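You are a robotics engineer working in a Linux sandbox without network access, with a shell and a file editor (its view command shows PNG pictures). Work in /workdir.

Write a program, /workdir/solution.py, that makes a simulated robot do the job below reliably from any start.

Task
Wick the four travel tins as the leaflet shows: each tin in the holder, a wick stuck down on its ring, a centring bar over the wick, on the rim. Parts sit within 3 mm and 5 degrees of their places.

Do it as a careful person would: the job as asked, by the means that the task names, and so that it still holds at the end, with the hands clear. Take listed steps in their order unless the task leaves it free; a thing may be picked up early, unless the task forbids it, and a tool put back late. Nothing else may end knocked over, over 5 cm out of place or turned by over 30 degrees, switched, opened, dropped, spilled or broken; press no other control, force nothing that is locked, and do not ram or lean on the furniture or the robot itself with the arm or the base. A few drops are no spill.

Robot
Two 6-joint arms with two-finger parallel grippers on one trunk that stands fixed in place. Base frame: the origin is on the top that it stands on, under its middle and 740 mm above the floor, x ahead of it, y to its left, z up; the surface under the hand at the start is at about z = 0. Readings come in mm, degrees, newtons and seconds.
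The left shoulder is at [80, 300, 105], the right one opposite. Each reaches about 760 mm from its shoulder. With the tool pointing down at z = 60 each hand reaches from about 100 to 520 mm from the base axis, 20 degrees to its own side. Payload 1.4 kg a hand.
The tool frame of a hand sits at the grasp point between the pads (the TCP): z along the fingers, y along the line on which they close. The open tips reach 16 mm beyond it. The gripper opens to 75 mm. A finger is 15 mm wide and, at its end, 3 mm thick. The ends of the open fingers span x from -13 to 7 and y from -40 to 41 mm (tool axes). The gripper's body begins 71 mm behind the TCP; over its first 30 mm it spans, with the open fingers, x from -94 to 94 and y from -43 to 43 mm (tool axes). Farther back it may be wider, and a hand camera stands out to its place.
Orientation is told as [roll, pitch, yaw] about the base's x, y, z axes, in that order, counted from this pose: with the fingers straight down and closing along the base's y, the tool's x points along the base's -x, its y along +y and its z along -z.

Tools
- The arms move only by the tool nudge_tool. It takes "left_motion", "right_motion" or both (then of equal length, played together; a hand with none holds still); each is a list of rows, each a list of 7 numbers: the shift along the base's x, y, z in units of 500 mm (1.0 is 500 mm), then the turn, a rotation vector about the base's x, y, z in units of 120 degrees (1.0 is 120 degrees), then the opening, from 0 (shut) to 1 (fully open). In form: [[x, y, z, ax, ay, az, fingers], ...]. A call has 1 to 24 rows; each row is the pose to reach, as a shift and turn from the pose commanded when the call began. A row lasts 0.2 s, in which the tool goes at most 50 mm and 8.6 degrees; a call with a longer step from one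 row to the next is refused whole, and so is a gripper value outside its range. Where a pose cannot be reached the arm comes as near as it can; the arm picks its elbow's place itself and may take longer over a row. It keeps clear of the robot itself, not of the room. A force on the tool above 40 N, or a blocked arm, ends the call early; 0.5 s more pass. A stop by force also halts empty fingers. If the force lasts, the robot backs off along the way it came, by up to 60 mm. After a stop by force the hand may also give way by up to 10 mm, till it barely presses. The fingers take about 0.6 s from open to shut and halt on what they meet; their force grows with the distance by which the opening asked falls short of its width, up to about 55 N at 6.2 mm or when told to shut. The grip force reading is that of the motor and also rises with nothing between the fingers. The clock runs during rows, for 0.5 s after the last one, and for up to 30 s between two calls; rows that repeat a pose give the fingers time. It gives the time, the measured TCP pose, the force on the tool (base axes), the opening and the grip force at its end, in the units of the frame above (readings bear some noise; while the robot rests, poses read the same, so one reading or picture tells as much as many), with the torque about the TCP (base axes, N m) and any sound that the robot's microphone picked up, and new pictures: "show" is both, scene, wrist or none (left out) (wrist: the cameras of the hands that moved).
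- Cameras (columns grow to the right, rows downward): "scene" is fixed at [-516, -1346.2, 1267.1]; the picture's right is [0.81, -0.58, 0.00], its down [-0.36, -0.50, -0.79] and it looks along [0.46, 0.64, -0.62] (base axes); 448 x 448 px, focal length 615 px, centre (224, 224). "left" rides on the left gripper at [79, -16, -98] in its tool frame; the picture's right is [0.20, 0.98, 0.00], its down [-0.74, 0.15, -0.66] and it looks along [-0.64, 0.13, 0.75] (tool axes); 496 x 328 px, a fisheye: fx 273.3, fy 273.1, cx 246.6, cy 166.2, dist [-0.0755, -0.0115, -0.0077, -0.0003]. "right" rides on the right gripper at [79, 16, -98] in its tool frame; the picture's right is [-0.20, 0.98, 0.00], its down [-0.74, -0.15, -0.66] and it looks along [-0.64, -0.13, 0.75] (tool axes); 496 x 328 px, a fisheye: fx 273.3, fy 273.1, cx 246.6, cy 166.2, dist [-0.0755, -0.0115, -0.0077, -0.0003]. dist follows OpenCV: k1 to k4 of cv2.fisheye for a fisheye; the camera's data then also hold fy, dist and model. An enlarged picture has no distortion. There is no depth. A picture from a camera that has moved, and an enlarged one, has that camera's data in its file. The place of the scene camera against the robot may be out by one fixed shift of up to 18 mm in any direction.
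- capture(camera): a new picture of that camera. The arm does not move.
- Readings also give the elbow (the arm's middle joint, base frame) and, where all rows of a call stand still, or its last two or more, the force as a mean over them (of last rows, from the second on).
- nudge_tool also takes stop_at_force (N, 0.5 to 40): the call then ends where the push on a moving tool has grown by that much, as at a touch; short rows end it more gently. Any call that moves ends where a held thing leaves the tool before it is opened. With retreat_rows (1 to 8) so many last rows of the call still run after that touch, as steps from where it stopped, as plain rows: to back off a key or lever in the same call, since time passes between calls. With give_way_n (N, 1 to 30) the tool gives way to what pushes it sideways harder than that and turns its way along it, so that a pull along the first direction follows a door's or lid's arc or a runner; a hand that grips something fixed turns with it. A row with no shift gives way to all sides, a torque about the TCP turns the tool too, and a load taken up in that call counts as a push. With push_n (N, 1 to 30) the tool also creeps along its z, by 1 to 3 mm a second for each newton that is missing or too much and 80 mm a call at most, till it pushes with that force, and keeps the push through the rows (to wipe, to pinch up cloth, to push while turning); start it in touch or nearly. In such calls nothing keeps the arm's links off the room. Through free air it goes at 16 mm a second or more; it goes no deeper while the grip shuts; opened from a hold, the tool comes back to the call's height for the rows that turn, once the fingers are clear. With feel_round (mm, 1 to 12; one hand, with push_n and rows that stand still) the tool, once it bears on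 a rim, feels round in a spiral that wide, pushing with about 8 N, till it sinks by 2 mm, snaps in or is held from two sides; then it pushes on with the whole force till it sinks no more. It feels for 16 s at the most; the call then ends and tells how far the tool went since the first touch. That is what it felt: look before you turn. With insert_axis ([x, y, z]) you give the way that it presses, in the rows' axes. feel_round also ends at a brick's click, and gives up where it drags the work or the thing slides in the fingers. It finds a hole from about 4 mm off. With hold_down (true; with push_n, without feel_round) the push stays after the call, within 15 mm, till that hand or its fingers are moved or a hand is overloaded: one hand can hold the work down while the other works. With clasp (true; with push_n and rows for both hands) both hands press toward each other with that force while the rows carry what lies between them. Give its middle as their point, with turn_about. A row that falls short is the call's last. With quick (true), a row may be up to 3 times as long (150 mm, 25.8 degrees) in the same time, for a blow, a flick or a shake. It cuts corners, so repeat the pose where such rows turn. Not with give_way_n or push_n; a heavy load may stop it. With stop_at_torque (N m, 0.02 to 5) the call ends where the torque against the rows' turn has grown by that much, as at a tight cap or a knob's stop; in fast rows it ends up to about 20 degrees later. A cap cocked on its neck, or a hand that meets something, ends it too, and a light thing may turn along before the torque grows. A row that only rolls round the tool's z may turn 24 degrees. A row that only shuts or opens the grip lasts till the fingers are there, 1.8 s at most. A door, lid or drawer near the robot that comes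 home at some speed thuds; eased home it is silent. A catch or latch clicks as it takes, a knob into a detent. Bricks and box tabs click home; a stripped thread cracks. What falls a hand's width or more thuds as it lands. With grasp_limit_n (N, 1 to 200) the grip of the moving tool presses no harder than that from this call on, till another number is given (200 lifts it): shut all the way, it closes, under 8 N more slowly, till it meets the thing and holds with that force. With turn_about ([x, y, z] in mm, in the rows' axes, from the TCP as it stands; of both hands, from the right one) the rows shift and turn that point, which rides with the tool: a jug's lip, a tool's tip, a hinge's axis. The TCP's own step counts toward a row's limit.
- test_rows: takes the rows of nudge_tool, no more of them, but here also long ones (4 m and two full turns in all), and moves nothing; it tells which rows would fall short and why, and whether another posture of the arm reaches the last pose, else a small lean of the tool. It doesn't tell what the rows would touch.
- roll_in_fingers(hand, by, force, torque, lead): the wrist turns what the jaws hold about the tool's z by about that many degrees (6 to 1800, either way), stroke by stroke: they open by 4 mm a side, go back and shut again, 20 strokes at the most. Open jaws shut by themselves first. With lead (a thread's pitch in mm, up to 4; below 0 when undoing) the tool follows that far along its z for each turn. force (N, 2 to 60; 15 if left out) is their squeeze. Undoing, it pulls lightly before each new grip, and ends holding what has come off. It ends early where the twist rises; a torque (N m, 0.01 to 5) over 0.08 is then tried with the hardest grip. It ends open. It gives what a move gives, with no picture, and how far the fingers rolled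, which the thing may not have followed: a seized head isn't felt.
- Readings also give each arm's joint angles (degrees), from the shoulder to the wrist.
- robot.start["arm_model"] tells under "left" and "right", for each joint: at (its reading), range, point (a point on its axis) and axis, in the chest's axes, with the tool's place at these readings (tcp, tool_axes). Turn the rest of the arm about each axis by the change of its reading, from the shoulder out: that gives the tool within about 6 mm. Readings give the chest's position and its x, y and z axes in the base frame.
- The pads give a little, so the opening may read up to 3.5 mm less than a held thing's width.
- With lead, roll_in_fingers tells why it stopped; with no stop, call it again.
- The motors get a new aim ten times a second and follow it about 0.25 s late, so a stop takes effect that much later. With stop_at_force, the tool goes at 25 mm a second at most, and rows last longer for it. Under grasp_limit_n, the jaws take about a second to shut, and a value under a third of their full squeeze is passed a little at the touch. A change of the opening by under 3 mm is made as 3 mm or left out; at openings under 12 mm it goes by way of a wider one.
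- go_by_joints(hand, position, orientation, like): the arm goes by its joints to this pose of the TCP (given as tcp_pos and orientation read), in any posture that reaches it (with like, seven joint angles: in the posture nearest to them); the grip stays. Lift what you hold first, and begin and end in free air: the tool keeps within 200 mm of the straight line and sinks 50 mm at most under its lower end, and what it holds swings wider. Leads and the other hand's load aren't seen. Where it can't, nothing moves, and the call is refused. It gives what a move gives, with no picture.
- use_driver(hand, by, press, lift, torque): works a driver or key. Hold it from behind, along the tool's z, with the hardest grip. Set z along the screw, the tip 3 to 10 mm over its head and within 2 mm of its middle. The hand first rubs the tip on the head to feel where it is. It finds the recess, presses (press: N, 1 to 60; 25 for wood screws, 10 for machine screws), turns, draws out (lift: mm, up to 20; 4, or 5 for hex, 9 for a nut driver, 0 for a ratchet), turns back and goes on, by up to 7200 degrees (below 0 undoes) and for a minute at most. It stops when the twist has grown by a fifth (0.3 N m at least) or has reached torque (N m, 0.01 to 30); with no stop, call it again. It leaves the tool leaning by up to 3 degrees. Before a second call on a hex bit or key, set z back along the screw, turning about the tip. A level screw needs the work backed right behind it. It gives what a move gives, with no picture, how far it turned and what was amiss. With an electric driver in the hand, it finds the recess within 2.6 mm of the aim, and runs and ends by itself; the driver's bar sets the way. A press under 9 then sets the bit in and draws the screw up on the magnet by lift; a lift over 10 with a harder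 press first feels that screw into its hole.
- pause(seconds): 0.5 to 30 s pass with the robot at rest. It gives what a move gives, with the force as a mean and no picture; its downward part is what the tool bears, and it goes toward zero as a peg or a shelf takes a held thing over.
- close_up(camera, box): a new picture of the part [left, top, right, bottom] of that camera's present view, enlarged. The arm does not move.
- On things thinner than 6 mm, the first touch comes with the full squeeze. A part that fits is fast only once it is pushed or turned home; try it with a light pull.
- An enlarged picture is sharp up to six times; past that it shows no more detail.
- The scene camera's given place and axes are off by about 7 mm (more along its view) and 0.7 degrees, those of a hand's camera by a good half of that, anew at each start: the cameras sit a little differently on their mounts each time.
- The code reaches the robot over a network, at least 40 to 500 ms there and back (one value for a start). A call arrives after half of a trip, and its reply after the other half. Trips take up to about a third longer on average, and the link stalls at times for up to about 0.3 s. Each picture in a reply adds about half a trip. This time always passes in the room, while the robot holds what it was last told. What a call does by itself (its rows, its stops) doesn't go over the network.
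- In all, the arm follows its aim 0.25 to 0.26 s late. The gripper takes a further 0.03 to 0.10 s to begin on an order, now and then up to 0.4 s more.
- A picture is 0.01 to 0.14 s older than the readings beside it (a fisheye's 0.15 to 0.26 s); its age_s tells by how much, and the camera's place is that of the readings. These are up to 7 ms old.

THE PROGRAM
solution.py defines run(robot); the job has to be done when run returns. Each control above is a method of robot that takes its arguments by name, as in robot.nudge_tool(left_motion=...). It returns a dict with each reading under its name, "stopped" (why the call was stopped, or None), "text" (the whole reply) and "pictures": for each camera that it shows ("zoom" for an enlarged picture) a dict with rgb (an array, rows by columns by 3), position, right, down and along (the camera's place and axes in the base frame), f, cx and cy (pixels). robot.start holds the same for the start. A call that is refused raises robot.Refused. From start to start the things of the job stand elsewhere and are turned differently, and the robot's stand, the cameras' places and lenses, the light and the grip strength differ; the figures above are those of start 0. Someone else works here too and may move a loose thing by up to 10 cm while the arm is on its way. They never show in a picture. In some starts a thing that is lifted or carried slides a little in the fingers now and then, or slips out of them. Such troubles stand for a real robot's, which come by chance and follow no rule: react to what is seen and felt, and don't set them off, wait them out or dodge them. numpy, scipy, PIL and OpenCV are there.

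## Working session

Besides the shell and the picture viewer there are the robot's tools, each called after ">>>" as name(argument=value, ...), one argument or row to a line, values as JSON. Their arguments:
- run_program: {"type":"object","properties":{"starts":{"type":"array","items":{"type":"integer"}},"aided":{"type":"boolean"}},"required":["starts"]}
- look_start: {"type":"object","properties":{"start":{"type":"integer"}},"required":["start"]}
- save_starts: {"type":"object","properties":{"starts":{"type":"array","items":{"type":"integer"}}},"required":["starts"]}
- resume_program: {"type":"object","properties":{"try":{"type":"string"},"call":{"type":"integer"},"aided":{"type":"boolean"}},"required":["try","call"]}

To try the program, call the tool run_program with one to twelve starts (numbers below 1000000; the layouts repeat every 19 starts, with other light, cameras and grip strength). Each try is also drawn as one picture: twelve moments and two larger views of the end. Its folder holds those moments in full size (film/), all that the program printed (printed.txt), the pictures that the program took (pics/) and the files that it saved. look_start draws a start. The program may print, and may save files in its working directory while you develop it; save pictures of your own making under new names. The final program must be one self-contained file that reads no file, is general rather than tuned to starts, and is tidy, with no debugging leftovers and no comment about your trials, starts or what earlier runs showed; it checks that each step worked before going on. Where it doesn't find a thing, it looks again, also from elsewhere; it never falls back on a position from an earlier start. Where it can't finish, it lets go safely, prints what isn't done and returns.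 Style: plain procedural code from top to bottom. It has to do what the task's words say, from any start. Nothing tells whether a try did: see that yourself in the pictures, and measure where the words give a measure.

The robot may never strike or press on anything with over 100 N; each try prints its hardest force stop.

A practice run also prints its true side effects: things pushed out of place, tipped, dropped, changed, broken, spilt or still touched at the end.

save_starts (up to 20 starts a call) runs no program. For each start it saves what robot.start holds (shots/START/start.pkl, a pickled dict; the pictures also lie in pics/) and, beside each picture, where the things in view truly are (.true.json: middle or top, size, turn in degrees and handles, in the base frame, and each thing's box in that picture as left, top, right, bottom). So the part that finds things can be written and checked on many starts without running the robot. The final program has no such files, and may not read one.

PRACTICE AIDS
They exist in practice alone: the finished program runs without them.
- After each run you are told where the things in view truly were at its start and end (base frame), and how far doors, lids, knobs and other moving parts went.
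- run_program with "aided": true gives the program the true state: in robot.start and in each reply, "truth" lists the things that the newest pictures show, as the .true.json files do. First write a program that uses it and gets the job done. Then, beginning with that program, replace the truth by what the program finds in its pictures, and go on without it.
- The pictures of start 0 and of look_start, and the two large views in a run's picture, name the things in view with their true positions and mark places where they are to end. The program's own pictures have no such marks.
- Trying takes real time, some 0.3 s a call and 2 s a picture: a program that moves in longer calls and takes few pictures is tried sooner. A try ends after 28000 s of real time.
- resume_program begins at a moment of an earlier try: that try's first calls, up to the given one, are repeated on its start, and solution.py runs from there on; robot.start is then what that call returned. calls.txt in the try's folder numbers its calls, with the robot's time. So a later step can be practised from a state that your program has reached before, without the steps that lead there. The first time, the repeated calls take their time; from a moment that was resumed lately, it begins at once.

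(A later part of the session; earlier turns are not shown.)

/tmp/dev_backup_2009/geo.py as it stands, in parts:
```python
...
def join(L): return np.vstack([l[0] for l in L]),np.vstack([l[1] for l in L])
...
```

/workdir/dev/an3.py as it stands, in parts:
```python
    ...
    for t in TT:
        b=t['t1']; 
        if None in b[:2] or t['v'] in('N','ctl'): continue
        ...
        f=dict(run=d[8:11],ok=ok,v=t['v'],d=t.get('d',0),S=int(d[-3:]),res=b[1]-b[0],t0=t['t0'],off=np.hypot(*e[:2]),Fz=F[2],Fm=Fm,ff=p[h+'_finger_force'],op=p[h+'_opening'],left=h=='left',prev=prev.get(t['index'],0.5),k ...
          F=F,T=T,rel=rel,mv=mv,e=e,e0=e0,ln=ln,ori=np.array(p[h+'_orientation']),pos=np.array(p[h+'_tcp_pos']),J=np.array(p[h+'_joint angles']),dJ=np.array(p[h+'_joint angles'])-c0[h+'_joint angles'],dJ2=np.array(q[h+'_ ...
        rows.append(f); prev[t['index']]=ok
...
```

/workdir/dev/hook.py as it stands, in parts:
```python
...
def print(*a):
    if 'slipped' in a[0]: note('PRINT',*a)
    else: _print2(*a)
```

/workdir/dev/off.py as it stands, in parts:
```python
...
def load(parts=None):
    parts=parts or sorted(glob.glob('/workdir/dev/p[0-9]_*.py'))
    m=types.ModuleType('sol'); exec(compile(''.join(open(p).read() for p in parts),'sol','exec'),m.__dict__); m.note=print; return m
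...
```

>>> run_program(
  starts=[160,163,164,167,171,173,176,177,178,179],
  aided=true,
)

```text
start 160: the program ran to its end; ended at 1995 s after 1688 calls; force stops 0; side effects: none; picture: runs/050_start160/film.png
truly, at the start (base frame, mm): travel tin middle [137.0, -59.0, 19.0], turned 167.0 degrees; tabbed wick middle [463.0, -143.0, 51.0], turned 91.0 degrees; centring bar middle [445.0, -412.0, 11.0], turned -18.0 degrees; travel tin middle [378.0, 87.0, 19.0], turned 75.0 degrees; tabbed wick middle [463.0, -191.0, 51.0], turned 91.0 degrees; centring bar middle [399.0, -277.0, 11.0], turned 92.0 degrees; travel tin middle [507.0, 210.0, 19.0], turned 62.0 degrees; tabbed wick middle [464.0, -239.0, 51.0], turned 91.0 degrees; centring bar middle [283.0, -423.0, 11.0], turned -137.0 degrees; travel tin middle [233.0, 81.0, 19.0], turned 86.0 degrees; tabbed wick middle [465.0, -287.0, 51.0], turned 91.0 degrees; centring bar middle [184.0, -526.0, 11.0], turned 78.0 degrees; wick plate middle [459.0, -215.0, 3.0], turned -89.0 degrees; wick spool middle [630.0, 325.0, 40.0], turned 90.0 degrees; leaflet middle [612.0, -156.0, 133.0], turned -90.0 degrees; lid carton middle [630.0, -655.0, 40.0], turned -97.0 degrees
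truly, at the end (base frame, mm): travel tin middle [320.0, -220.0, 25.0], turned 147.0 degrees; tabbed wick middle [314.0, -130.0, 55.0], turned 84.0 degrees; centring bar middle [317.0, -314.0, 48.0], turned 0.0 degrees; travel tin middle [320.0, -40.0, 25.0], turned 56.0 degrees; tabbed wick middle [315.0, -221.0, 55.0], turned 49.0 degrees; centring bar middle [319.0, -39.0, 48.0], turned 176.0 degrees; travel tin middle [319.0, -130.0, 25.0], turned 12.0 degrees; tabbed wick middle [318.0, -314.0, 55.0], turned 53.0 degrees; centring bar middle [315.0, -130.0, 48.0], turned -179.0 degrees; travel tin middle [321.0, -310.0, 25.0], turned 11.0 degrees; tabbed wick middle [320.0, -39.0, 55.0], turned 156.0 degrees; centring bar middle [316.0, -221.0, 48.0], turned -176.0 degrees; wick plate middle [459.0, -215.0, 3.0], turned -89.0 degrees
clock 1994.9 calls 1688 views 437 cpu 170

start 163: the program ran to its end; ended at 2543 s after 1721 calls; force stops 0; side effects: none; picture: runs/050_start163/film.png
truly, at the start (base frame, mm): travel tin middle [136.0, 73.0, 19.0], turned -114.0 degrees; tabbed wick middle [470.0, -57.0, 51.0], turned 79.0 degrees; centring bar middle [339.0, -458.0, 11.0], turned 171.0 degrees; travel tin middle [557.0, 113.0, 19.0], turned -158.0 degrees; tabbed wick middle [461.0, -104.0, 51.0], turned 79.0 degrees; centring bar middle [222.0, -436.0, 11.0], turned -151.0 degrees; travel tin middle [360.0, 175.0, 19.0], turned -170.0 degrees; tabbed wick middle [451.0, -151.0, 51.0], turned 79.0 degrees; centring bar middle [434.0, -312.0, 11.0], turned 33.0 degrees; travel tin middle [240.0, 57.0, 19.0], turned 56.0 degrees; tabbed wick middle [442.0, -198.0, 51.0], turned 79.0 degrees; centring bar middle [364.0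, -579.0, 11.0], turned 78.0 degrees; wick plate middle [451.0, -127.0, 3.0], turned -101.0 degrees; leaflet middle [619.0, -175.0, 133.0], turned -90.0 degrees; wick spool middle [630.0, 325.0, 40.0], turned 90.0 degrees; lid carton middle [630.0, -655.0, 40.0], turned -97.0 degrees
truly, at the end (base frame, mm): travel tin middle [320.0, -221.0, 25.0], turned 169.0 degrees; tabbed wick middle [315.0, -309.0, 55.0], turned 0.0 degrees; centring bar middle [316.0, -309.0, 48.0], turned 180.0 degrees; travel tin middle [320.0, -130.0, 25.0], turned -169.0 degrees; tabbed wick middle [319.0, -131.0, 55.0], turned 70.0 degrees; centring bar middle [318.0, -225.0, 48.0], turned 180.0 degrees; travel tin middle [321.0, -40.0, 25.0], turned 147.0 degrees; tabbed wick middle [319.0, -42.0, 55.0], turned 94.0 degrees; centring bar middle [318.0, -42.0, 48.0], turned 4.0 degrees; travel tin middle [320.0, -309.0, 25.0], turned -54.0 degrees; tabbed wick middle [319.0, -225.0, 55.0], turned 49.0 degrees; centring bar middle [317.0, -131.0, 48.0], turned -178.0 degrees
clock 2542.6 calls 1721 views 441 cpu 168

start 164: the program ran to its end; ended at 1878 s after 1664 calls; force stops 0; side effects: none; picture: runs/050_start164/film.png
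truly, at the start (base frame, mm): travel tin middle [165.0, -90.0, 19.0], turned 109.0 degrees; tabbed wick middle [447.0, -181.0, 51.0], turned 81.0 degrees; centring bar middle [244.0, -482.0, 11.0], turned -27.0 degrees; travel tin middle [277.0, 123.0, 19.0], turned -67.0 degrees; tabbed wick middle [440.0, -229.0, 51.0], turned 81.0 degrees; centring bar middle [331.0, -552.0, 11.0], turned -102.0 degrees; travel tin middle [427.0, 67.0, 19.0], turned -178.0 degrees; tabbed wick middle [432.0, -276.0, 51.0], turned 81.0 degrees; centring bar middle [213.0, -211.0, 11.0], turned 164.0 degrees; travel tin middle [288.0, 242.0, 19.0], turned 150.0 degrees; tabbed wick middle [425.0, -323.0, 51.0], turned 81.0 degrees; centring bar middle [557.0, -468.0, 11.0], turned 148.0 degrees; wick spool middle [630.0, 325.0, 40.0], turned 90.0 degrees; wick plate middle [431.0, -251.0, 3.0], turned -99.0 degrees; lid carton middle [630.0, -655.0, 40.0], turned -97.0 degrees; leaflet middle [618.0, -194.0, 133.0], turned -90.0 degrees
truly, at the end (base frame, mm): travel tin middle [319.0, -310.0, 25.0], turned 21.0 degrees; tabbed wick middle [319.0, -309.0, 55.0], turned 84.0 degrees; centring bar middle [319.0, -130.0, 48.0], turned 3.0 degrees; travel tin middle [319.0, -221.0, 25.0], turned -112.0 degrees; tabbed wick middle [315.0, -223.0, 55.0], turned 57.0 degrees; centring bar middle [318.0, -309.0, 48.0], turned 0.0 degrees; travel tin middle [320.0, -130.0, 25.0], turned 168.0 degrees; tabbed wick middle [320.0, -40.0, 55.0], turned 85.0 degrees; centring bar middle [316.0, -223.0, 48.0], turned -180.0 degrees; travel tin middle [320.0, -41.0, 25.0], turned 102.0 degrees; tabbed wick middle [320.0, -130.0, 55.0], turned 134.0 degrees; centring bar middle [319.0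, -40.0, 48.0], turned 174.0 degrees; wick plate middle [431.0, -251.0, 3.0], turned -99.0 degrees
65 Trying again: the tin is not where it was.
clock 1877.5 calls 1664 views 448 cpu 181

start 167: the program ran to its end; ended at 2336 s after 1824 calls; force stops 0; side effects: none; picture: runs/050_start167/film.png
truly, at the start (base frame, mm): travel tin middle [179.0, 20.0, 19.0], turned -140.0 degrees; tabbed wick middle [467.0, -52.0, 51.0], turned 91.0 degrees; centring bar middle [404.0, -396.0, 11.0], turned 30.0 degrees; travel tin middle [289.0, 97.0, 19.0], turned -139.0 degrees; tabbed wick middle [468.0, -100.0, 51.0], turned 91.0 degrees; centring bar middle [173.0, -269.0, 11.0], turned -158.0 degrees; travel tin middle [311.0, 247.0, 19.0], turned -83.0 degrees; tabbed wick middle [469.0, -148.0, 51.0], turned 91.0 degrees; centring bar middle [515.0, -536.0, 11.0], turned -87.0 degrees; travel tin middle [450.0, 47.0, 19.0], turned -124.0 degrees; tabbed wick middle [470.0, -196.0, 51.0], turned 91.0 degrees; centring bar middle [361.0, -476.0, 11.0], turned -143.0 degrees; wick plate middle [464.0, -124.0, 3.0], turned -89.0 degrees; leaflet middle [615.0, -183.0, 133.0], turned -91.0 degrees; wick spool middle [630.0, 325.0, 40.0], turned 90.0 degrees; lid carton middle [630.0, -655.0, 40.0], turned -97.0 degrees
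truly, at the end (base frame, mm): travel tin middle [320.0, -220.0, 25.0], turned 160.0 degrees; tabbed wick middle [315.0, -42.0, 56.0], turned 39.0 degrees; centring bar middle [319.0, -223.0, 48.0], turned 0.0 degrees; travel tin middle [320.0, -130.0, 25.0], turned -160.0 degrees; tabbed wick middle [320.0, -223.0, 55.0], turned 57.0 degrees; centring bar middle [315.0, -308.0, 48.0], turned 180.0 degrees; travel tin middle [319.0, -40.0, 25.0], turned -123.0 degrees; tabbed wick middle [321.0, -133.0, 55.0], turned 72.0 degrees; centring bar middle [316.0, -41.0, 48.0], turned -8.0 degrees; travel tin middle [319.0, -310.0, 25.0], turned 168.0 degrees; tabbed wick middle [314.0, -308.0, 55.0], turned 14.0 degrees; centring bar middle [320.0, -133.0, 48.0], turned -176.0 degrees
121 Trying again: the tin is not where it was.
clock 2336.0 calls 1824 views 453 cpu 192

start 171: the program ran to its end; ended at 2066 s after 1756 calls; force stops 0; side effects: none; picture: runs/050_start171/film.png
truly, at the start (base frame, mm): travel tin middle [214.0, 223.0, 19.0], turned -63.0 degrees; tabbed wick middle [441.0, -93.0, 51.0], turned 92.0 degrees; centring bar middle [459.0, -623.0, 11.0], turned 170.0 degrees; travel tin middle [413.0, 194.0, 19.0], turned -127.0 degrees; tabbed wick middle [442.0, -141.0, 51.0], turned 92.0 degrees; centring bar middle [238.0, -425.0, 11.0], turned 106.0 degrees; travel tin middle [340.0, 74.0, 19.0], turned -80.0 degrees; tabbed wick middle [444.0, -189.0, 51.0], turned 92.0 degrees; centring bar middle [336.0, -545.0, 11.0], turned 11.0 degrees; travel tin middle [149.0, -71.0, 19.0], turned 65.0 degrees; tabbed wick middle [445.0, -237.0, 51.0], turned 92.0 degrees; centring bar middle [397.0, -415.0, 11.0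], turned -85.0 degrees; wick plate middle [438.0, -166.0, 3.0], turned -88.0 degrees; leaflet middle [585.0, -175.0, 133.0], turned -90.0 degrees; wick spool middle [630.0, 325.0, 40.0], turned 90.0 degrees; lid carton middle [630.0, -655.0, 40.0], turned -97.0 degrees
truly, at the end (base frame, mm): travel tin middle [321.0, -40.0, 25.0], turned -36.0 degrees; tabbed wick middle [316.0, -39.0, 55.0], turned 60.0 degrees; centring bar middle [316.0, -305.0, 48.0], turned -179.0 degrees; travel tin middle [320.0, -131.0, 25.0], turned -171.0 degrees; tabbed wick middle [315.0, -305.0, 55.0], turned 25.0 degrees; centring bar middle [317.0, -39.0, 48.0], turned 176.0 degrees; travel tin middle [321.0, -220.0, 25.0], turned -109.0 degrees; tabbed wick middle [315.0, -130.0, 55.0], turned 92.0 degrees; centring bar middle [316.0, -130.0, 48.0], turned -3.0 degrees; travel tin middle [320.0, -310.0, 25.0], turned -10.0 degrees; tabbed wick middle [314.0, -237.0, 55.0], turned 134.0 degrees; centring bar middle [155.0, -6.0, 11.0], turned 70.0 degrees; mould tube middle [340.0, 810.0, 45.0], turned 90.0 degrees; mould tube middle [408.0, 845.0, 45.0], turned 90.0 degrees
clock 2065.7 calls 1756 views 445 cpu 173

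start 173: the program ran to its end; ended at 1946 s after 1748 calls; force stops 0; side effects: none; picture: runs/050_start173/film.png
truly, at the start (base frame, mm): travel tin middle [142.0, -25.0, 19.0], turned 116.0 degrees; tabbed wick middle [461.0, -101.0, 51.0], turned 95.0 degrees; centring bar middle [439.0, -406.0, 11.0], turned 82.0 degrees; travel tin middle [443.0, 40.0, 19.0], turned -58.0 degrees; tabbed wick middle [466.0, -149.0, 51.0], turned 95.0 degrees; centring bar middle [458.0, -318.0, 11.0], turned -16.0 degrees; travel tin middle [362.0, 157.0, 19.0], turned -124.0 degrees; tabbed wick middle [470.0, -197.0, 51.0], turned 95.0 degrees; centring bar middle [415.0, -572.0, 11.0], turned -53.0 degrees; travel tin middle [534.0, 152.0, 19.0], turned 80.0 degrees; tabbed wick middle [474.0, -245.0, 51.0], turned 95.0 degrees; centring bar middle [156.0, -571.0, 11.0], turned 93.0 degrees; wick plate middle [463.0, -174.0, 3.0], turned -85.0 degrees; wick spool middle [630.0, 325.0, 40.0], turned 90.0 degrees; leaflet middle [619.0, -175.0, 133.0], turned -90.0 degrees; lid carton middle [630.0, -655.0, 40.0], turned -97.0 degrees
truly, at the end (base frame, mm): travel tin middle [321.0, -310.0, 25.0], turned 57.0 degrees; tabbed wick middle [315.0, -136.0, 56.0], turned 160.0 degrees; centring bar middle [316.0, -136.0, 48.0], turned 179.0 degrees; travel tin middle [320.0, -220.0, 25.0], turned -49.0 degrees; tabbed wick middle [316.0, -311.0, 55.0], turned 98.0 degrees; centring bar middle [317.0, -311.0, 48.0], turned 1.0 degrees; travel tin middle [321.0, -40.0, 25.0], turned -149.0 degrees; tabbed wick middle [316.0, -221.0, 55.0], turned -5.0 degrees; centring bar middle [316.0, -221.0, 48.0], turned 5.0 degrees; travel tin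 middle [320.0, -130.0, 25.0], turned 35.0 degrees; tabbed wick middle [317.0, -41.0, 55.0], turned -111.0 degrees; centring bar middle [317.0, -41.0, 48.0], turned -173.0 degrees
clock 1946.0 calls 1748 views 446 cpu 180

start 176: the program ran to its end; ended at 2153 s after 1675 calls; force stops 0; side effects: none; picture: runs/050_start176/film.png
truly, at the start (base frame, mm): travel tin middle [507.0, 197.0, 19.0], turned -133.0 degrees; tabbed wick middle [454.0, -31.0, 51.0], turned 99.0 degrees; centring bar middle [356.0, -536.0, 11.0], turned -172.0 degrees; travel tin middle [427.0, 106.0, 19.0], turned -81.0 degrees; tabbed wick middle [462.0, -79.0, 51.0], turned 99.0 degrees; centring bar middle [421.0, -677.0, 11.0], turned -102.0 degrees; travel tin middle [314.0, 166.0, 19.0], turned -156.0 degrees; tabbed wick middle [470.0, -126.0, 51.0], turned 99.0 degrees; centring bar middle [281.0, -639.0, 11.0], turned 112.0 degrees; travel tin middle [212.0, -8.0, 19.0], turned -19.0 degrees; tabbed wick middle [478.0, -173.0, 51.0], turned 99.0 degrees; centring bar middle [440.0, -403.0, 11.0], turned 126.0 degrees; wick plate middle [461.0, -103.0, 3.0], turned -81.0 degrees; wick spool middle [630.0, 325.0, 40.0], turned 90.0 degrees; leaflet middle [619.0, -175.0, 133.0], turned -90.0 degrees; lid carton middle [630.0, -655.0, 40.0], turned -97.0 degrees
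truly, at the end (base frame, mm): travel tin middle [320.0, -130.0, 25.0], turned 171.0 degrees; tabbed wick middle [318.0, -40.0, 55.0], turned 94.0 degrees; centring bar middle [319.0, -140.0, 48.0], turned 173.0 degrees; travel tin middle [320.0, -39.0, 25.0], turned -111.0 degrees; tabbed wick middle [262.0, -466.0, 18.0], turned -121.0 degrees; centring bar middle [317.0, -40.0, 48.0], turned 4.0 degrees; travel tin middle [279.0, -487.0, 33.0], turned 69.0 degrees; tabbed wick middle [319.0, -140.0, 56.0], turned 82.0 degrees; centring bar middle [316.0, -226.0, 48.0], turned -177.0 degrees; travel tin middle [319.0, -220.0, 25.0], turned -62.0 degrees; tabbed wick middle [315.0, -227.0, 55.0], turned 138.0 degrees; centring bar middle [247.0, -451.0, 9.0], turned -136.0 degrees
147 Trying again: the tin is not where it was.
clock 2152.8 calls 1675 views 418 cpu 187

start 177: the program ran to its end; ended at 2088 s after 1499 calls; force stops 0; side effects: none; picture: runs/050_start177/film.png
truly, at the start (base frame, mm): travel tin middle [336.0, 178.0, 19.0], turned -39.0 degrees; tabbed wick middle [470.0, -112.0, 51.0], turned 83.0 degrees; centring bar middle [352.0, -635.0, 11.0], turned 111.0 degrees; travel tin middle [557.0, 160.0, 19.0], turned 62.0 degrees; tabbed wick middle [464.0, -160.0, 51.0], turned 83.0 degrees; centring bar middle [251.0, -643.0, 11.0], turned -173.0 degrees; travel tin middle [452.0, 1.0, 19.0], turned -73.0 degrees; tabbed wick middle [459.0, -208.0, 51.0], turned 83.0 degrees; centring bar middle [337.0, -465.0, 11.0], turned 140.0 degrees; travel tin middle [204.0, -19.0, 19.0], turned 85.0 degrees; tabbed wick middle [453.0, -255.0, 51.0], turned 83.0 degrees; centring bar middle [508.0, -525.0, 11.0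], turned 12.0 degrees; wick plate middle [457.0, -183.0, 3.0], turned -97.0 degrees; leaflet middle [619.0, -175.0, 133.0], turned -90.0 degrees; wick spool middle [630.0, 325.0, 40.0], turned 90.0 degrees; lid carton middle [630.0, -655.0, 40.0], turned -97.0 degrees
truly, at the end (base frame, mm): travel tin middle [496.0, -333.0, 29.0], turned 34.0 degrees; tabbed wick middle [448.0, -531.0, 49.0], turned 37.0 degrees; centring bar middle [367.0, -208.0, 25.0], turned 74.0 degrees; travel tin middle [448.0, -522.0, 19.0], turned -3.0 degrees; tabbed wick middle [371.0, -208.0, 23.0], turned -121.0 degrees; centring bar middle [506.0, -441.0, 9.0], turned -112.0 degrees; travel tin middle [320.0, -309.0, 25.0], turned -146.0 degrees; tabbed wick middle [498.0, -442.0, 8.0], turned -97.0 degrees; centring bar middle [448.0, -531.0, 42.0], turned 175.0 degrees; travel tin middle [321.0, -220.0, 25.0], turned 32.0 degrees; tabbed wick middle [455.0, -454.0, 7.0], turned 146.0 degrees; centring bar middle [362.0, -247.0, 27.0], turned 28.0 degrees
clock 2088.0 calls 1499 views 342 cpu 182

start 178: the program ran to its end; ended at 1922 s after 1677 calls; force stops 0; side effects: none; picture: runs/050_start178/film.png
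truly, at the start (base frame, mm): travel tin middle [197.0, -82.0, 19.0], turned 67.0 degrees; tabbed wick middle [469.0, -95.0, 51.0], turned 89.0 degrees; centring bar middle [487.0, -450.0, 11.0], turned 77.0 degrees; travel tin middle [407.0, 151.0, 19.0], turned 50.0 degrees; tabbed wick middle [468.0, -143.0, 51.0], turned 89.0 degrees; centring bar middle [351.0, -430.0, 11.0], turned 173.0 degrees; travel tin middle [415.0, 50.0, 19.0], turned 6.0 degrees; tabbed wick middle [467.0, -191.0, 51.0], turned 89.0 degrees; centring bar middle [405.0, -531.0, 11.0], turned -165.0 degrees; travel tin middle [410.0, 261.0, 19.0], turned 39.0 degrees; tabbed wick middle [466.0, -239.0, 51.0], turned 89.0 degrees; centring bar middle [171.0, -208.0, 11.0], turned -42.0 degrees; wick plate middle [463.0, -167.0, 3.0], turned -91.0 degrees; leaflet middle [619.0, -175.0, 133.0], turned -90.0 degrees; wick spool middle [630.0, 325.0, 40.0], turned 90.0 degrees; lid carton middle [630.0, -655.0, 40.0], turned -97.0 degrees
truly, at the end (base frame, mm): travel tin middle [286.0, -310.0, 35.0], turned 12.0 degrees; tabbed wick middle [397.0, -313.0, 34.0], turned -130.0 degrees; centring bar middle [392.0, -459.0, 42.0], turned 140.0 degrees; travel tin middle [395.0, -279.0, 19.0], turned -13.0 degrees; tabbed wick middle [398.0, -265.0, 50.0], turned 73.0 degrees; centring bar middle [379.0, -325.0, 13.0], turned -3.0 degrees; travel tin middle [320.0, -221.0, 25.0], turned 13.0 degrees; centring bar middle [320.0, -217.0, 48.0], turned -178.0 degrees; travel tin middle [389.0, -458.0, 19.0], turned -51.0 degrees; tabbed wick middle [393.0, -458.0, 49.0], turned 141.0 degrees; centring bar middle [398.0, -264.0, 42.0], turned -7.0 degrees
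clock 1922.3 calls 1677 views 436 cpu 188

start 179: the program ran to its end; ended at 2052 s after 1633 calls; force stops 0; side effects: none; picture: runs/050_start179/film.png
truly, at the start (base frame, mm): travel tin middle [137.0, -59.0, 19.0], turned 167.0 degrees; tabbed wick middle [463.0, -143.0, 51.0], turned 91.0 degrees; centring bar middle [445.0, -412.0, 11.0], turned -18.0 degrees; travel tin middle [378.0, 87.0, 19.0], turned 75.0 degrees; tabbed wick middle [463.0, -191.0, 51.0], turned 91.0 degrees; centring bar middle [399.0, -277.0, 11.0], turned 92.0 degrees; travel tin middle [507.0, 210.0, 19.0], turned 62.0 degrees; tabbed wick middle [464.0, -239.0, 51.0], turned 91.0 degrees; centring bar middle [283.0, -423.0, 11.0], turned -137.0 degrees; travel tin middle [233.0, 81.0, 19.0], turned 86.0 degrees; tabbed wick middle [465.0, -287.0, 51.0], turned 91.0 degrees; centring bar middle [184.0, -526.0, 11.0], turned 78.0 degrees; wick plate middle [459.0, -215.0, 3.0], turned -89.0 degrees; wick spool middle [630.0, 325.0, 40.0], turned 90.0 degrees; leaflet middle [612.0, -156.0, 133.0], turned -90.0 degrees; lid carton middle [630.0, -655.0, 40.0], turned -97.0 degrees
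truly, at the end (base frame, mm): 
118 Trying again: the tin is not where it was.
clock 2052.1 calls 1633 views 385 cpu 187
```

```bash
cd /workdir/dev; python3 - <<'E'
import json,glob
for d in sorted(glob.glob('../runs/050_*')):
    try: T=json.load(open(d+'/trials.json'))
    except FileNotFoundError: print(d,'none'); continue
    print(d[-3:],len(T),[l.split('FAIL')[1].strip()[:50] for l in open(d+'/notes.txt') if 'TRIAL FAIL' in l][:3])
    if d[-3:] in('160','164','167','173'):
      for t in T: print('  ',t['v'],t['index'],t['t0'],t.get('tm'),t['t1'],'dy %.1f'%(t['s1'][1]-t['s0'][1]),t['F'],t.get('tip',''),t['offs'][1:])
E
```

```text
160 20 []
   K 0 [0, 0, 0] [29, 35, 29] [62, 56, 62] dy -15.1 [5.6, 13.5] [-0.1, -0.7, 0.1] [0.61, 0.46]
   U 1 [0, 0, 0] [29, 29, 29] [62, 62, 62] dy -0.6 [15.2]  [0.36, 0.24]
   K 2 [0, 0, 0] [29, 34, 29] [62, 60, 62] dy -1.2 [6.7, 12.9] [0.7, 0.7, 0.6] [0.32, 0.36]
   K 3 [1, 1, 1] [28, 28, 28] [62, 62, 62] dy -0.1 [5.1, 10.3] [-0.3, 0.2, 0.7] [0.36, 0.33]
   U 0 [0, 0, 0] [28, 28, 28] [61, 61, 61] dy -6.5 [10.7]  [1.91, 1.05]
   K 1 [0, 0, 0] [29, 29, 29] [62, 62, 62] dy 0.0 [5.7, 13.2] [0.3, -0.2, 1.0] [0.96, 0.24]
   K 2 [1, 1, 1] [29, 36, 29] [62, 55, 62] dy -3.5 [4.7, 12.8] [0.5, -0.1, 0.8] [0.43, 0.74]
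   U 3 [1, 1, 1] [29, 29, 29] [62, 62, 62] dy -0.3 [9.2]  [0.37, 0.68]
   K 0 [0, 0, 0] [29, 37, 29] [62, 58, 62] dy -4.8 [22.0] [-0.0, -0.1, 2.1] [0.99, 1.16]
   K 1 [0, 0, 0] [29, 29, 29] [62, 62, 62] dy 0.1 [3.3, 9.3] [-0.2, 0.1, 0.9] [0.41, 0.44]
   U 2 [0, 0, 0] [29, 29, 29] [62, 62, 62] dy 0.1 [10.6]  [0.45, 0.42]
   K 3 [1, 1, 1] [29, 29, 29] [62, 62, 62] dy 0.0 [5.8, 10.1] [0.4, 0.3, 0.8] [0.37, 0.72]
   K 0 [0, 0, 0] [29, 34, 29] [62, 60, 62] dy 1.2 [22.9] [-0.0, -0.3, 1.5] [0.52, 0.62]
   U 1 [0, 0, 0] [29, 29, 29] [62, 62, 62] dy -0.2 [12.1]  [0.44, 0.77]
   K 2 [1, 1, 1] [29, 35, 29] [62, 58, 62] dy -3.0 [6.6, 13.1] [1.6, 0.4, 0.8] [0.33, 0.44]
   K 3 [0, 0, 0] [29, 35, 29] [62, 56, 62] dy -0.8 [0.4, 7.6] [0.2, 0.2, 0.3] [0.58, 0.57]
   U 0 [0, 0, 0] [29, 29, 29] [62, 62, 62] dy -7.3 [13.8]  [1.72, 1.11]
   K 1 [0, 0, 0] [29, 35, 29] [62, 60, 62] dy -2.6 [6.6, 12.5] [0.0, -0.6, 0.5] [0.4, 0.75]
   K 2 [1, 1, 1] [29, 34, 29] [62, 59, 62] dy 1.0 [6.7, 14.4] [0.6, -0.7, 0.5] [0.38, 0.69]
   U 3 [1, 1, 1] [29, 29, 29] [62, 62, 62] dy 0.1 [10.7]  [0.48, 0.69]
163 20 []
164 20 []
   K 0 [0, 0, 0] [26, 30, 26] [62, 62, 62] dy -0.2 [12.0] [-0.2, 0.2, 2.7] [0.33, 0.35]
   U 1 [0, 0, 0] [27, 27, 27] [62, 62, 62] dy 0.1 [10.7]  [0.36, 0.31]
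   K 2 [1, 1, 1] [27, 26, 27] [62, 62, 62] dy -0.2 [5.1, 9.1] [0.2, -0.5, 0.7] [0.46, 0.37]
   K 3 [1, 1, 1] [25, 25, 25] [62, 62, 62] dy 0.0 [3.7, 6.6, 14.1] [0.5, 0.5, -0.3] [0.33, 0.3]
   U 0 [0, 0, 0] [26, 26, 26] [61, 61, 61] dy 0.2 [12.0]  [0.45, 0.28]
   K 1 [0, 0, 0] [26, 31, 26] [62, 58, 62] dy -0.7 [8.2] [0.2, 0.5, 1.4] [0.35, 0.35]
   K 2 [0, 0, 0] [27, 27, 27] [62, 62, 62] dy 0.1 [2.7, 11.4] [0.5, 0.3, 0.3] [0.34, 0.57]
   U 3 [1, 1, 1] [26, 26, 26] [62, 62, 62] dy -0.1 [9.8]  [0.26, 1.2]
   K 0 [0, 0, 0] [26, 30, 26] [62, 61, 62] dy 0.0 [12.1] [2.9, 1.0, 2.3] [0.53, 0.11]
   K 1 [1, 1, 1] [26, 32, 26] [62, 58, 62] dy -17.4 [2.0, 12.7] [1.2, -0.9, 0.9] [0.3, 0.4]
   U 2 [0, 0, 0] [26, 26, 26] [62, 62, 62] dy 0.0 [10.6]  [0.41, 0.38]
   K 3 [1, 1, 1] [29, 29, 29] [62, 62, 62] dy 0.1 [2.5, 9.4] [0.2, 0.2, 1.0] [0.43, 1.33]
   K 0 [1, 1, 1] [26, 31, 26] [62, 61, 62] dy -0.6 [9.5] [1.5, 0.4, 2.5] [0.44, 0.32]
   U 1 [0, 0, 0] [26, 26, 26] [62, 62, 62] dy -10.3 [10.2]  [0.38, 0.58]
   K 2 [1, 1, 1] [26, 32, 26] [62, 58, 62] dy 0.0 [3.7, 11.2] [0.6, -0.7, 0.4] [0.34, 0.67]
   K 3 [1, 1, 1] [26, 31, 26] [62, 58, 62] dy 0.2 [7.5] [0.3, 0.1, 1.8] [0.3, 1.54]
   U 0 [1, 1, 1] [27, 27, 27] [62, 62, 62] dy 0.9 [11.5]  [0.5, 0.11]
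   K 1 [0, 0, 0] [27, 34, 27] [62, 58, 62] dy -4.9 [5.8, 15.1] [0.6, -0.3, 0.2] [1.17, 0.92]
   K 2 [1, 0, 1] [26, 26, 26] [62, 62, 62] dy 0.0 [4.0, 11.3] [-0.1, 0.4, 0.7] [0.52, 0.55]
   U 3 [2, 2, 2] [26, 26, 26] [62, 62, 62] dy 0.0 [9.1]  [0.23, 1.19]
167 20 []
   K 0 [1, 1, 1] [28, 34, 28] [61, 58, 61] dy -2.3 [0.7, 10.4] [1.4, 0.3, 0.7] [1.15, 0.32]
   K 1 [0, 0, 0] [28, 28, 28] [61, 61, 61] dy 0.1 [4.9, 12.1] [-0.3, 0.7, 0.2] [0.42, 0.37]
   U 2 [0, 0, 0] [27, 27, 27] [60, 60, 60] dy 0.6 [10.2]  [0.47, 0.24]
   K 3 [1, 1, 1] [28, 31, 28] [61, 60, 61] dy 0.4 [3.4, 8.3] [-0.1, -0.2, 0.0] [1.04, 0.87]
   K 0 [0, 0, 0] [28, 33, 28] [61, 60, 61] dy -0.9 [6.9, 12.3] [-0.1, 0.8, 1.6] [0.75, 0.82]
   U 1 [0, 0, 0] [28, 28, 28] [61, 61, 61] dy 0.5 [11.3]  [0.63, 0.37]
   K 2 [1, 1, 1] [28, 33, 28] [61, 58, 61] dy 0.2 [1.8, 11.2] [-0.1, 0.4, 0.0] [0.72, 0.24]
   K 3 [0, 0, 0] [27, 27, 27] [60, 60, 60] dy 0.3 [1.6, 6.3, 9.4] [-0.8, 0.5, -0.3] [0.85, 0.59]
   U 0 [0, 0, 0] [28, 28, 28] [61, 61, 61] dy 0.1 [13.0]  [0.72, 0.48]
   K 1 [0, 0, 0] [28, 28, 28] [61, 61, 61] dy 0.0 [4.2, 14.3] [0.8, 0.7, 0.4] [0.54, 0.59]
   K 2 [1, 1, 1] [28, 35, 28] [60, 54, 60] dy -2.0 [1.3, 6.8, 15.7] [0.0, 0.5, -0.1] [0.69, 0.32]
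   U 3 [1, 1, 1] [28, 28, 28] [61, 61, 61] dy 0.9 [10.4]  [0.92, 1.04]
   K 0 [0, 0, 0] [28, 35, 28] [61, 57, 61] dy -4.0 [8.8] [0.2, -1.2, 2.1] [0.53, 0.63]
   K 1 [0, 0, 0] [28, 35, 28] [60, 56, 60] dy -1.1 [-0.1, 7.9] [-0.1, -0.5, 0.6] [1.0, 0.48]
   U 2 [0, 0, 0] [28, 28, 28] [61, 61, 61] dy -0.1 [12.0]  [1.09, 0.16]
   K 3 [0, 2, 0] [28, 35, 28] [61, 54, 61] dy -1.9 [2.7, 9.3] [1.1, -1.4, 1.0] [0.45, 1.3]
   K 0 [0, 0, 0] [28, 33, 28] [61, 59, 61] dy -1.2 [5.5, 13.3] [-0.4, 0.5, 0.6] [1.01, 0.54]
   U 1 [0, 0, 0] [28, 28, 28] [61, 61, 61] dy -4.4 [11.1]  [1.17, 0.88]
   K 2 [1, 1, 1] [28, 28, 28] [62, 62, 62] dy -3.3 [5.9, 10.3] [0.1, -0.1, 0.9] [1.11, 0.36]
   K 3 [0, 1, 0] [28, 35, 28] [61, 53, 61] dy -1.0 [4.1, 7.5] [-0.6, -0.4, 0.4] [1.01, 1.46]
171 20 ["Setback('the right hand was stopped on its way')"]
173 20 ["Setback('the fingers missed the bar')"]
   K 0 [0, 0, 0] [27, 33, 27] [63, 61, 63] dy -0.6 [14.6] [-0.3, 0.0, 3.2] [0.4, 0.61]
   U 1 [1, 1, 1] [27, 35, 27] [60, 56, 60] dy -2.6 [11.5]  [0.7, 0.51]
   K 2 [0, 0, 0] [28, 34, 28] [63, 59, 63] dy -2.6 [7.0, 12.4] [0.6, -0.7, 0.7] [0.39, 0.32]
   K 3 [1, 1, 1] [28, 36, 28] [61, 51, 61] dy -3.9 [3.6, 7.9] [0.9, -0.3, -0.1] [0.81, 0.69]
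   U 0 [0, 0, 0] [28, 36, 28] [61, 57, 61] dy -12.9 [11.1]  [0.95, 0.9]
   K 1 [1, 1, 1] [27, 29, 27] [63, 61, 63] dy 6.4 [4.9, 9.8] [0.7, -1.3, 1.3] [0.45, 1.25]
   K 2 [1, 1, 1] [28, 32, 28] [60, 57, 60] dy 7.7 [7.4] [1.0, 0.6, 1.9] [0.41, 1.03]
   U 3 [1, 1, 1] [26, 26, 26] [59, 59, 59] dy -0.2 [5.7, 12.6]  [0.83, 0.77]
   K 0 [0, 0, 0] [28, 32, 28] [60, 59, 60] dy 2.0 [14.3] [0.2, 0.3, 2.9] [0.94, 1.2]
   K 1 [0, 0, 0] [28, 32, 28] [60, 60, 60] dy 6.5 [-0.2, 0.3, 0.1, 0.0, 0.3] [1.1, -0.2, -12.0] [2.56, 2.21]
   U 2 [0, 1, 0] [28, 35, 28] [60, 54, 60] dy 4.4 [9.8]  [0.62, 0.72]
   K 3 [1, 1, 1] [26, 26, 26] [59, 59, 59] dy -1.6 [5.0, 8.2] [-0.0, 1.1, 0.9] [0.32, 1.04]
   K 0 [0, 0, 0] [27, 35, 28] [63, 58, 63] dy -2.0 [13.6] [-0.3, -0.2, 2.5] [0.32, 0.63]
   U 1 [0, 4, 0] [27, 38, 27] [63, 56, 63] dy -2.4 [1.0, -0.3]  [2.56, 4.7]
   K 2 [1, 1, 1] [28, 35, 28] [61, 53, 61] dy 0.7 [3.9, 9.3] [0.8, -0.2, 0.6] [0.78, 1.14]
   K 3 [1, 1, 1] [27, 34, 27] [60, 55, 60] dy -1.0 [4.4, 7.3] [-0.2, 0.6, 0.3] [0.73, 1.39]
   U 0 [0, 1, 0] [28, 33, 28] [61, 57, 61] dy -3.4 [10.8]  [0.68, 0.59]
   K 1 [0, 21, 4] [27, 29, 27] [63, 58, 63] dy -3.8 [-0.2, 3.3, 4.9, 5.9, -0.4] [-2.0, 0.2, -11.8] [0.47, 1.46]
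   K 2 [1, 1, 1] [27, 32, 27] [60, 54, 60] dy -3.1 [5.3, 10.7] [0.3, -0.2, 0.5] [1.67, 1.97]
   U 3 [1, 1, 1] [28, 32, 28] [61, 58, 61] dy -4.4 [7.3]  [0.37, 1.38]
176 16 ["Setback('the tin slipped out of the fingers')", "Setback('the tin slipped out of the fingers')", "Setback('the tin slipped out of the fingers')"]
177 9 ["Setback('the tin slipped out of the fingers')", "Setback('the tin slipped out of the fingers')", "Setback('the tin slipped out of the fingers')"]
178 16 ["Setback('the tin slipped out of the fingers')", "Setback('the tin slipped out of the fingers')", "Setback('the tin slipped out of the fingers')"]
179 12 ["Setback('the tin slipped out of the fingers')", "KeyError('wick')", "Setback('the tin slipped out of the fingers')"]
```

```bash
cd /workdir/dev; export OMP_NUM_THREADS=1 OPENBLAS_NUM_THREADS=1
sed -i "s/b=t\['t1'\]; /b=t.get('tm',t['t1']); /; s/offs=t\['offs'\],n0=t\['n0'\])/offs=t['offs'],n0=t['n0'],n1=t['n1'],t1=t['t1'],t=t)/" an3.py; python3 an3.py 050; python3 - <<'E'
import pickle,numpy as np,collections as C
np.set_printoptions(precision=1,suppress=True,linewidth=220)
R=pickle.load(open('/tmp/rows3.pkl','rb'))
for v in 'KU':
    print(v,[(S,''.join('.' if r['ok'] else 'X' for r in R if r['v']==v and r['S']==S)) for S in sorted({r['S'] for r in R})])
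print('62deg says ok but 28 not',sum((not r['ok']) and None not in r['t1'] and abs(r['t1'][1]-r['t1'][0])<2 for r in R),'28 ok but 62 not',sum(r['ok'] and None not in r['t1'] and abs(r['t1'][1]-r['t1'][0])>=2 for r in R),'fails',sum(not r['ok'] for r in R))
for r in R:
    if r['v']=='U': print('.' if r['ok'] else 'X',r['S'],r['index'],'L' if r['left'] else 'R','e0',r['e0'][:2],'e',r['e'][:2],'ln',r['ln'][:2],'mv',r['mv'],'rel',r['rel'],'F',r['F'],r['ff'],r['op'],r['ori'])
E
```

```text
K [(160, ''), (161, ''), (163, ''), (164, ''), (166, ''), (167, ''), (171, ''), (173, '')]
U [(160, ''), (161, ''), (163, ''), (164, ''), (166, ''), (167, ''), (171, ''), (173, '')]Traceback (most recent call last):
  File "/workdir/dev/an3.py", line 16, in <module>
    j=max(js); p,q,c0=calls[j][2],calls[j+1][2],calls[0][2]
                                  ~~~~~^^^^^
IndexError: list index out of range
Traceback (most recent call last):
  File "<stdin>", line 6, in <module>
  File "<stdin>", line 6, in <genexpr>
KeyError: 't1'
```

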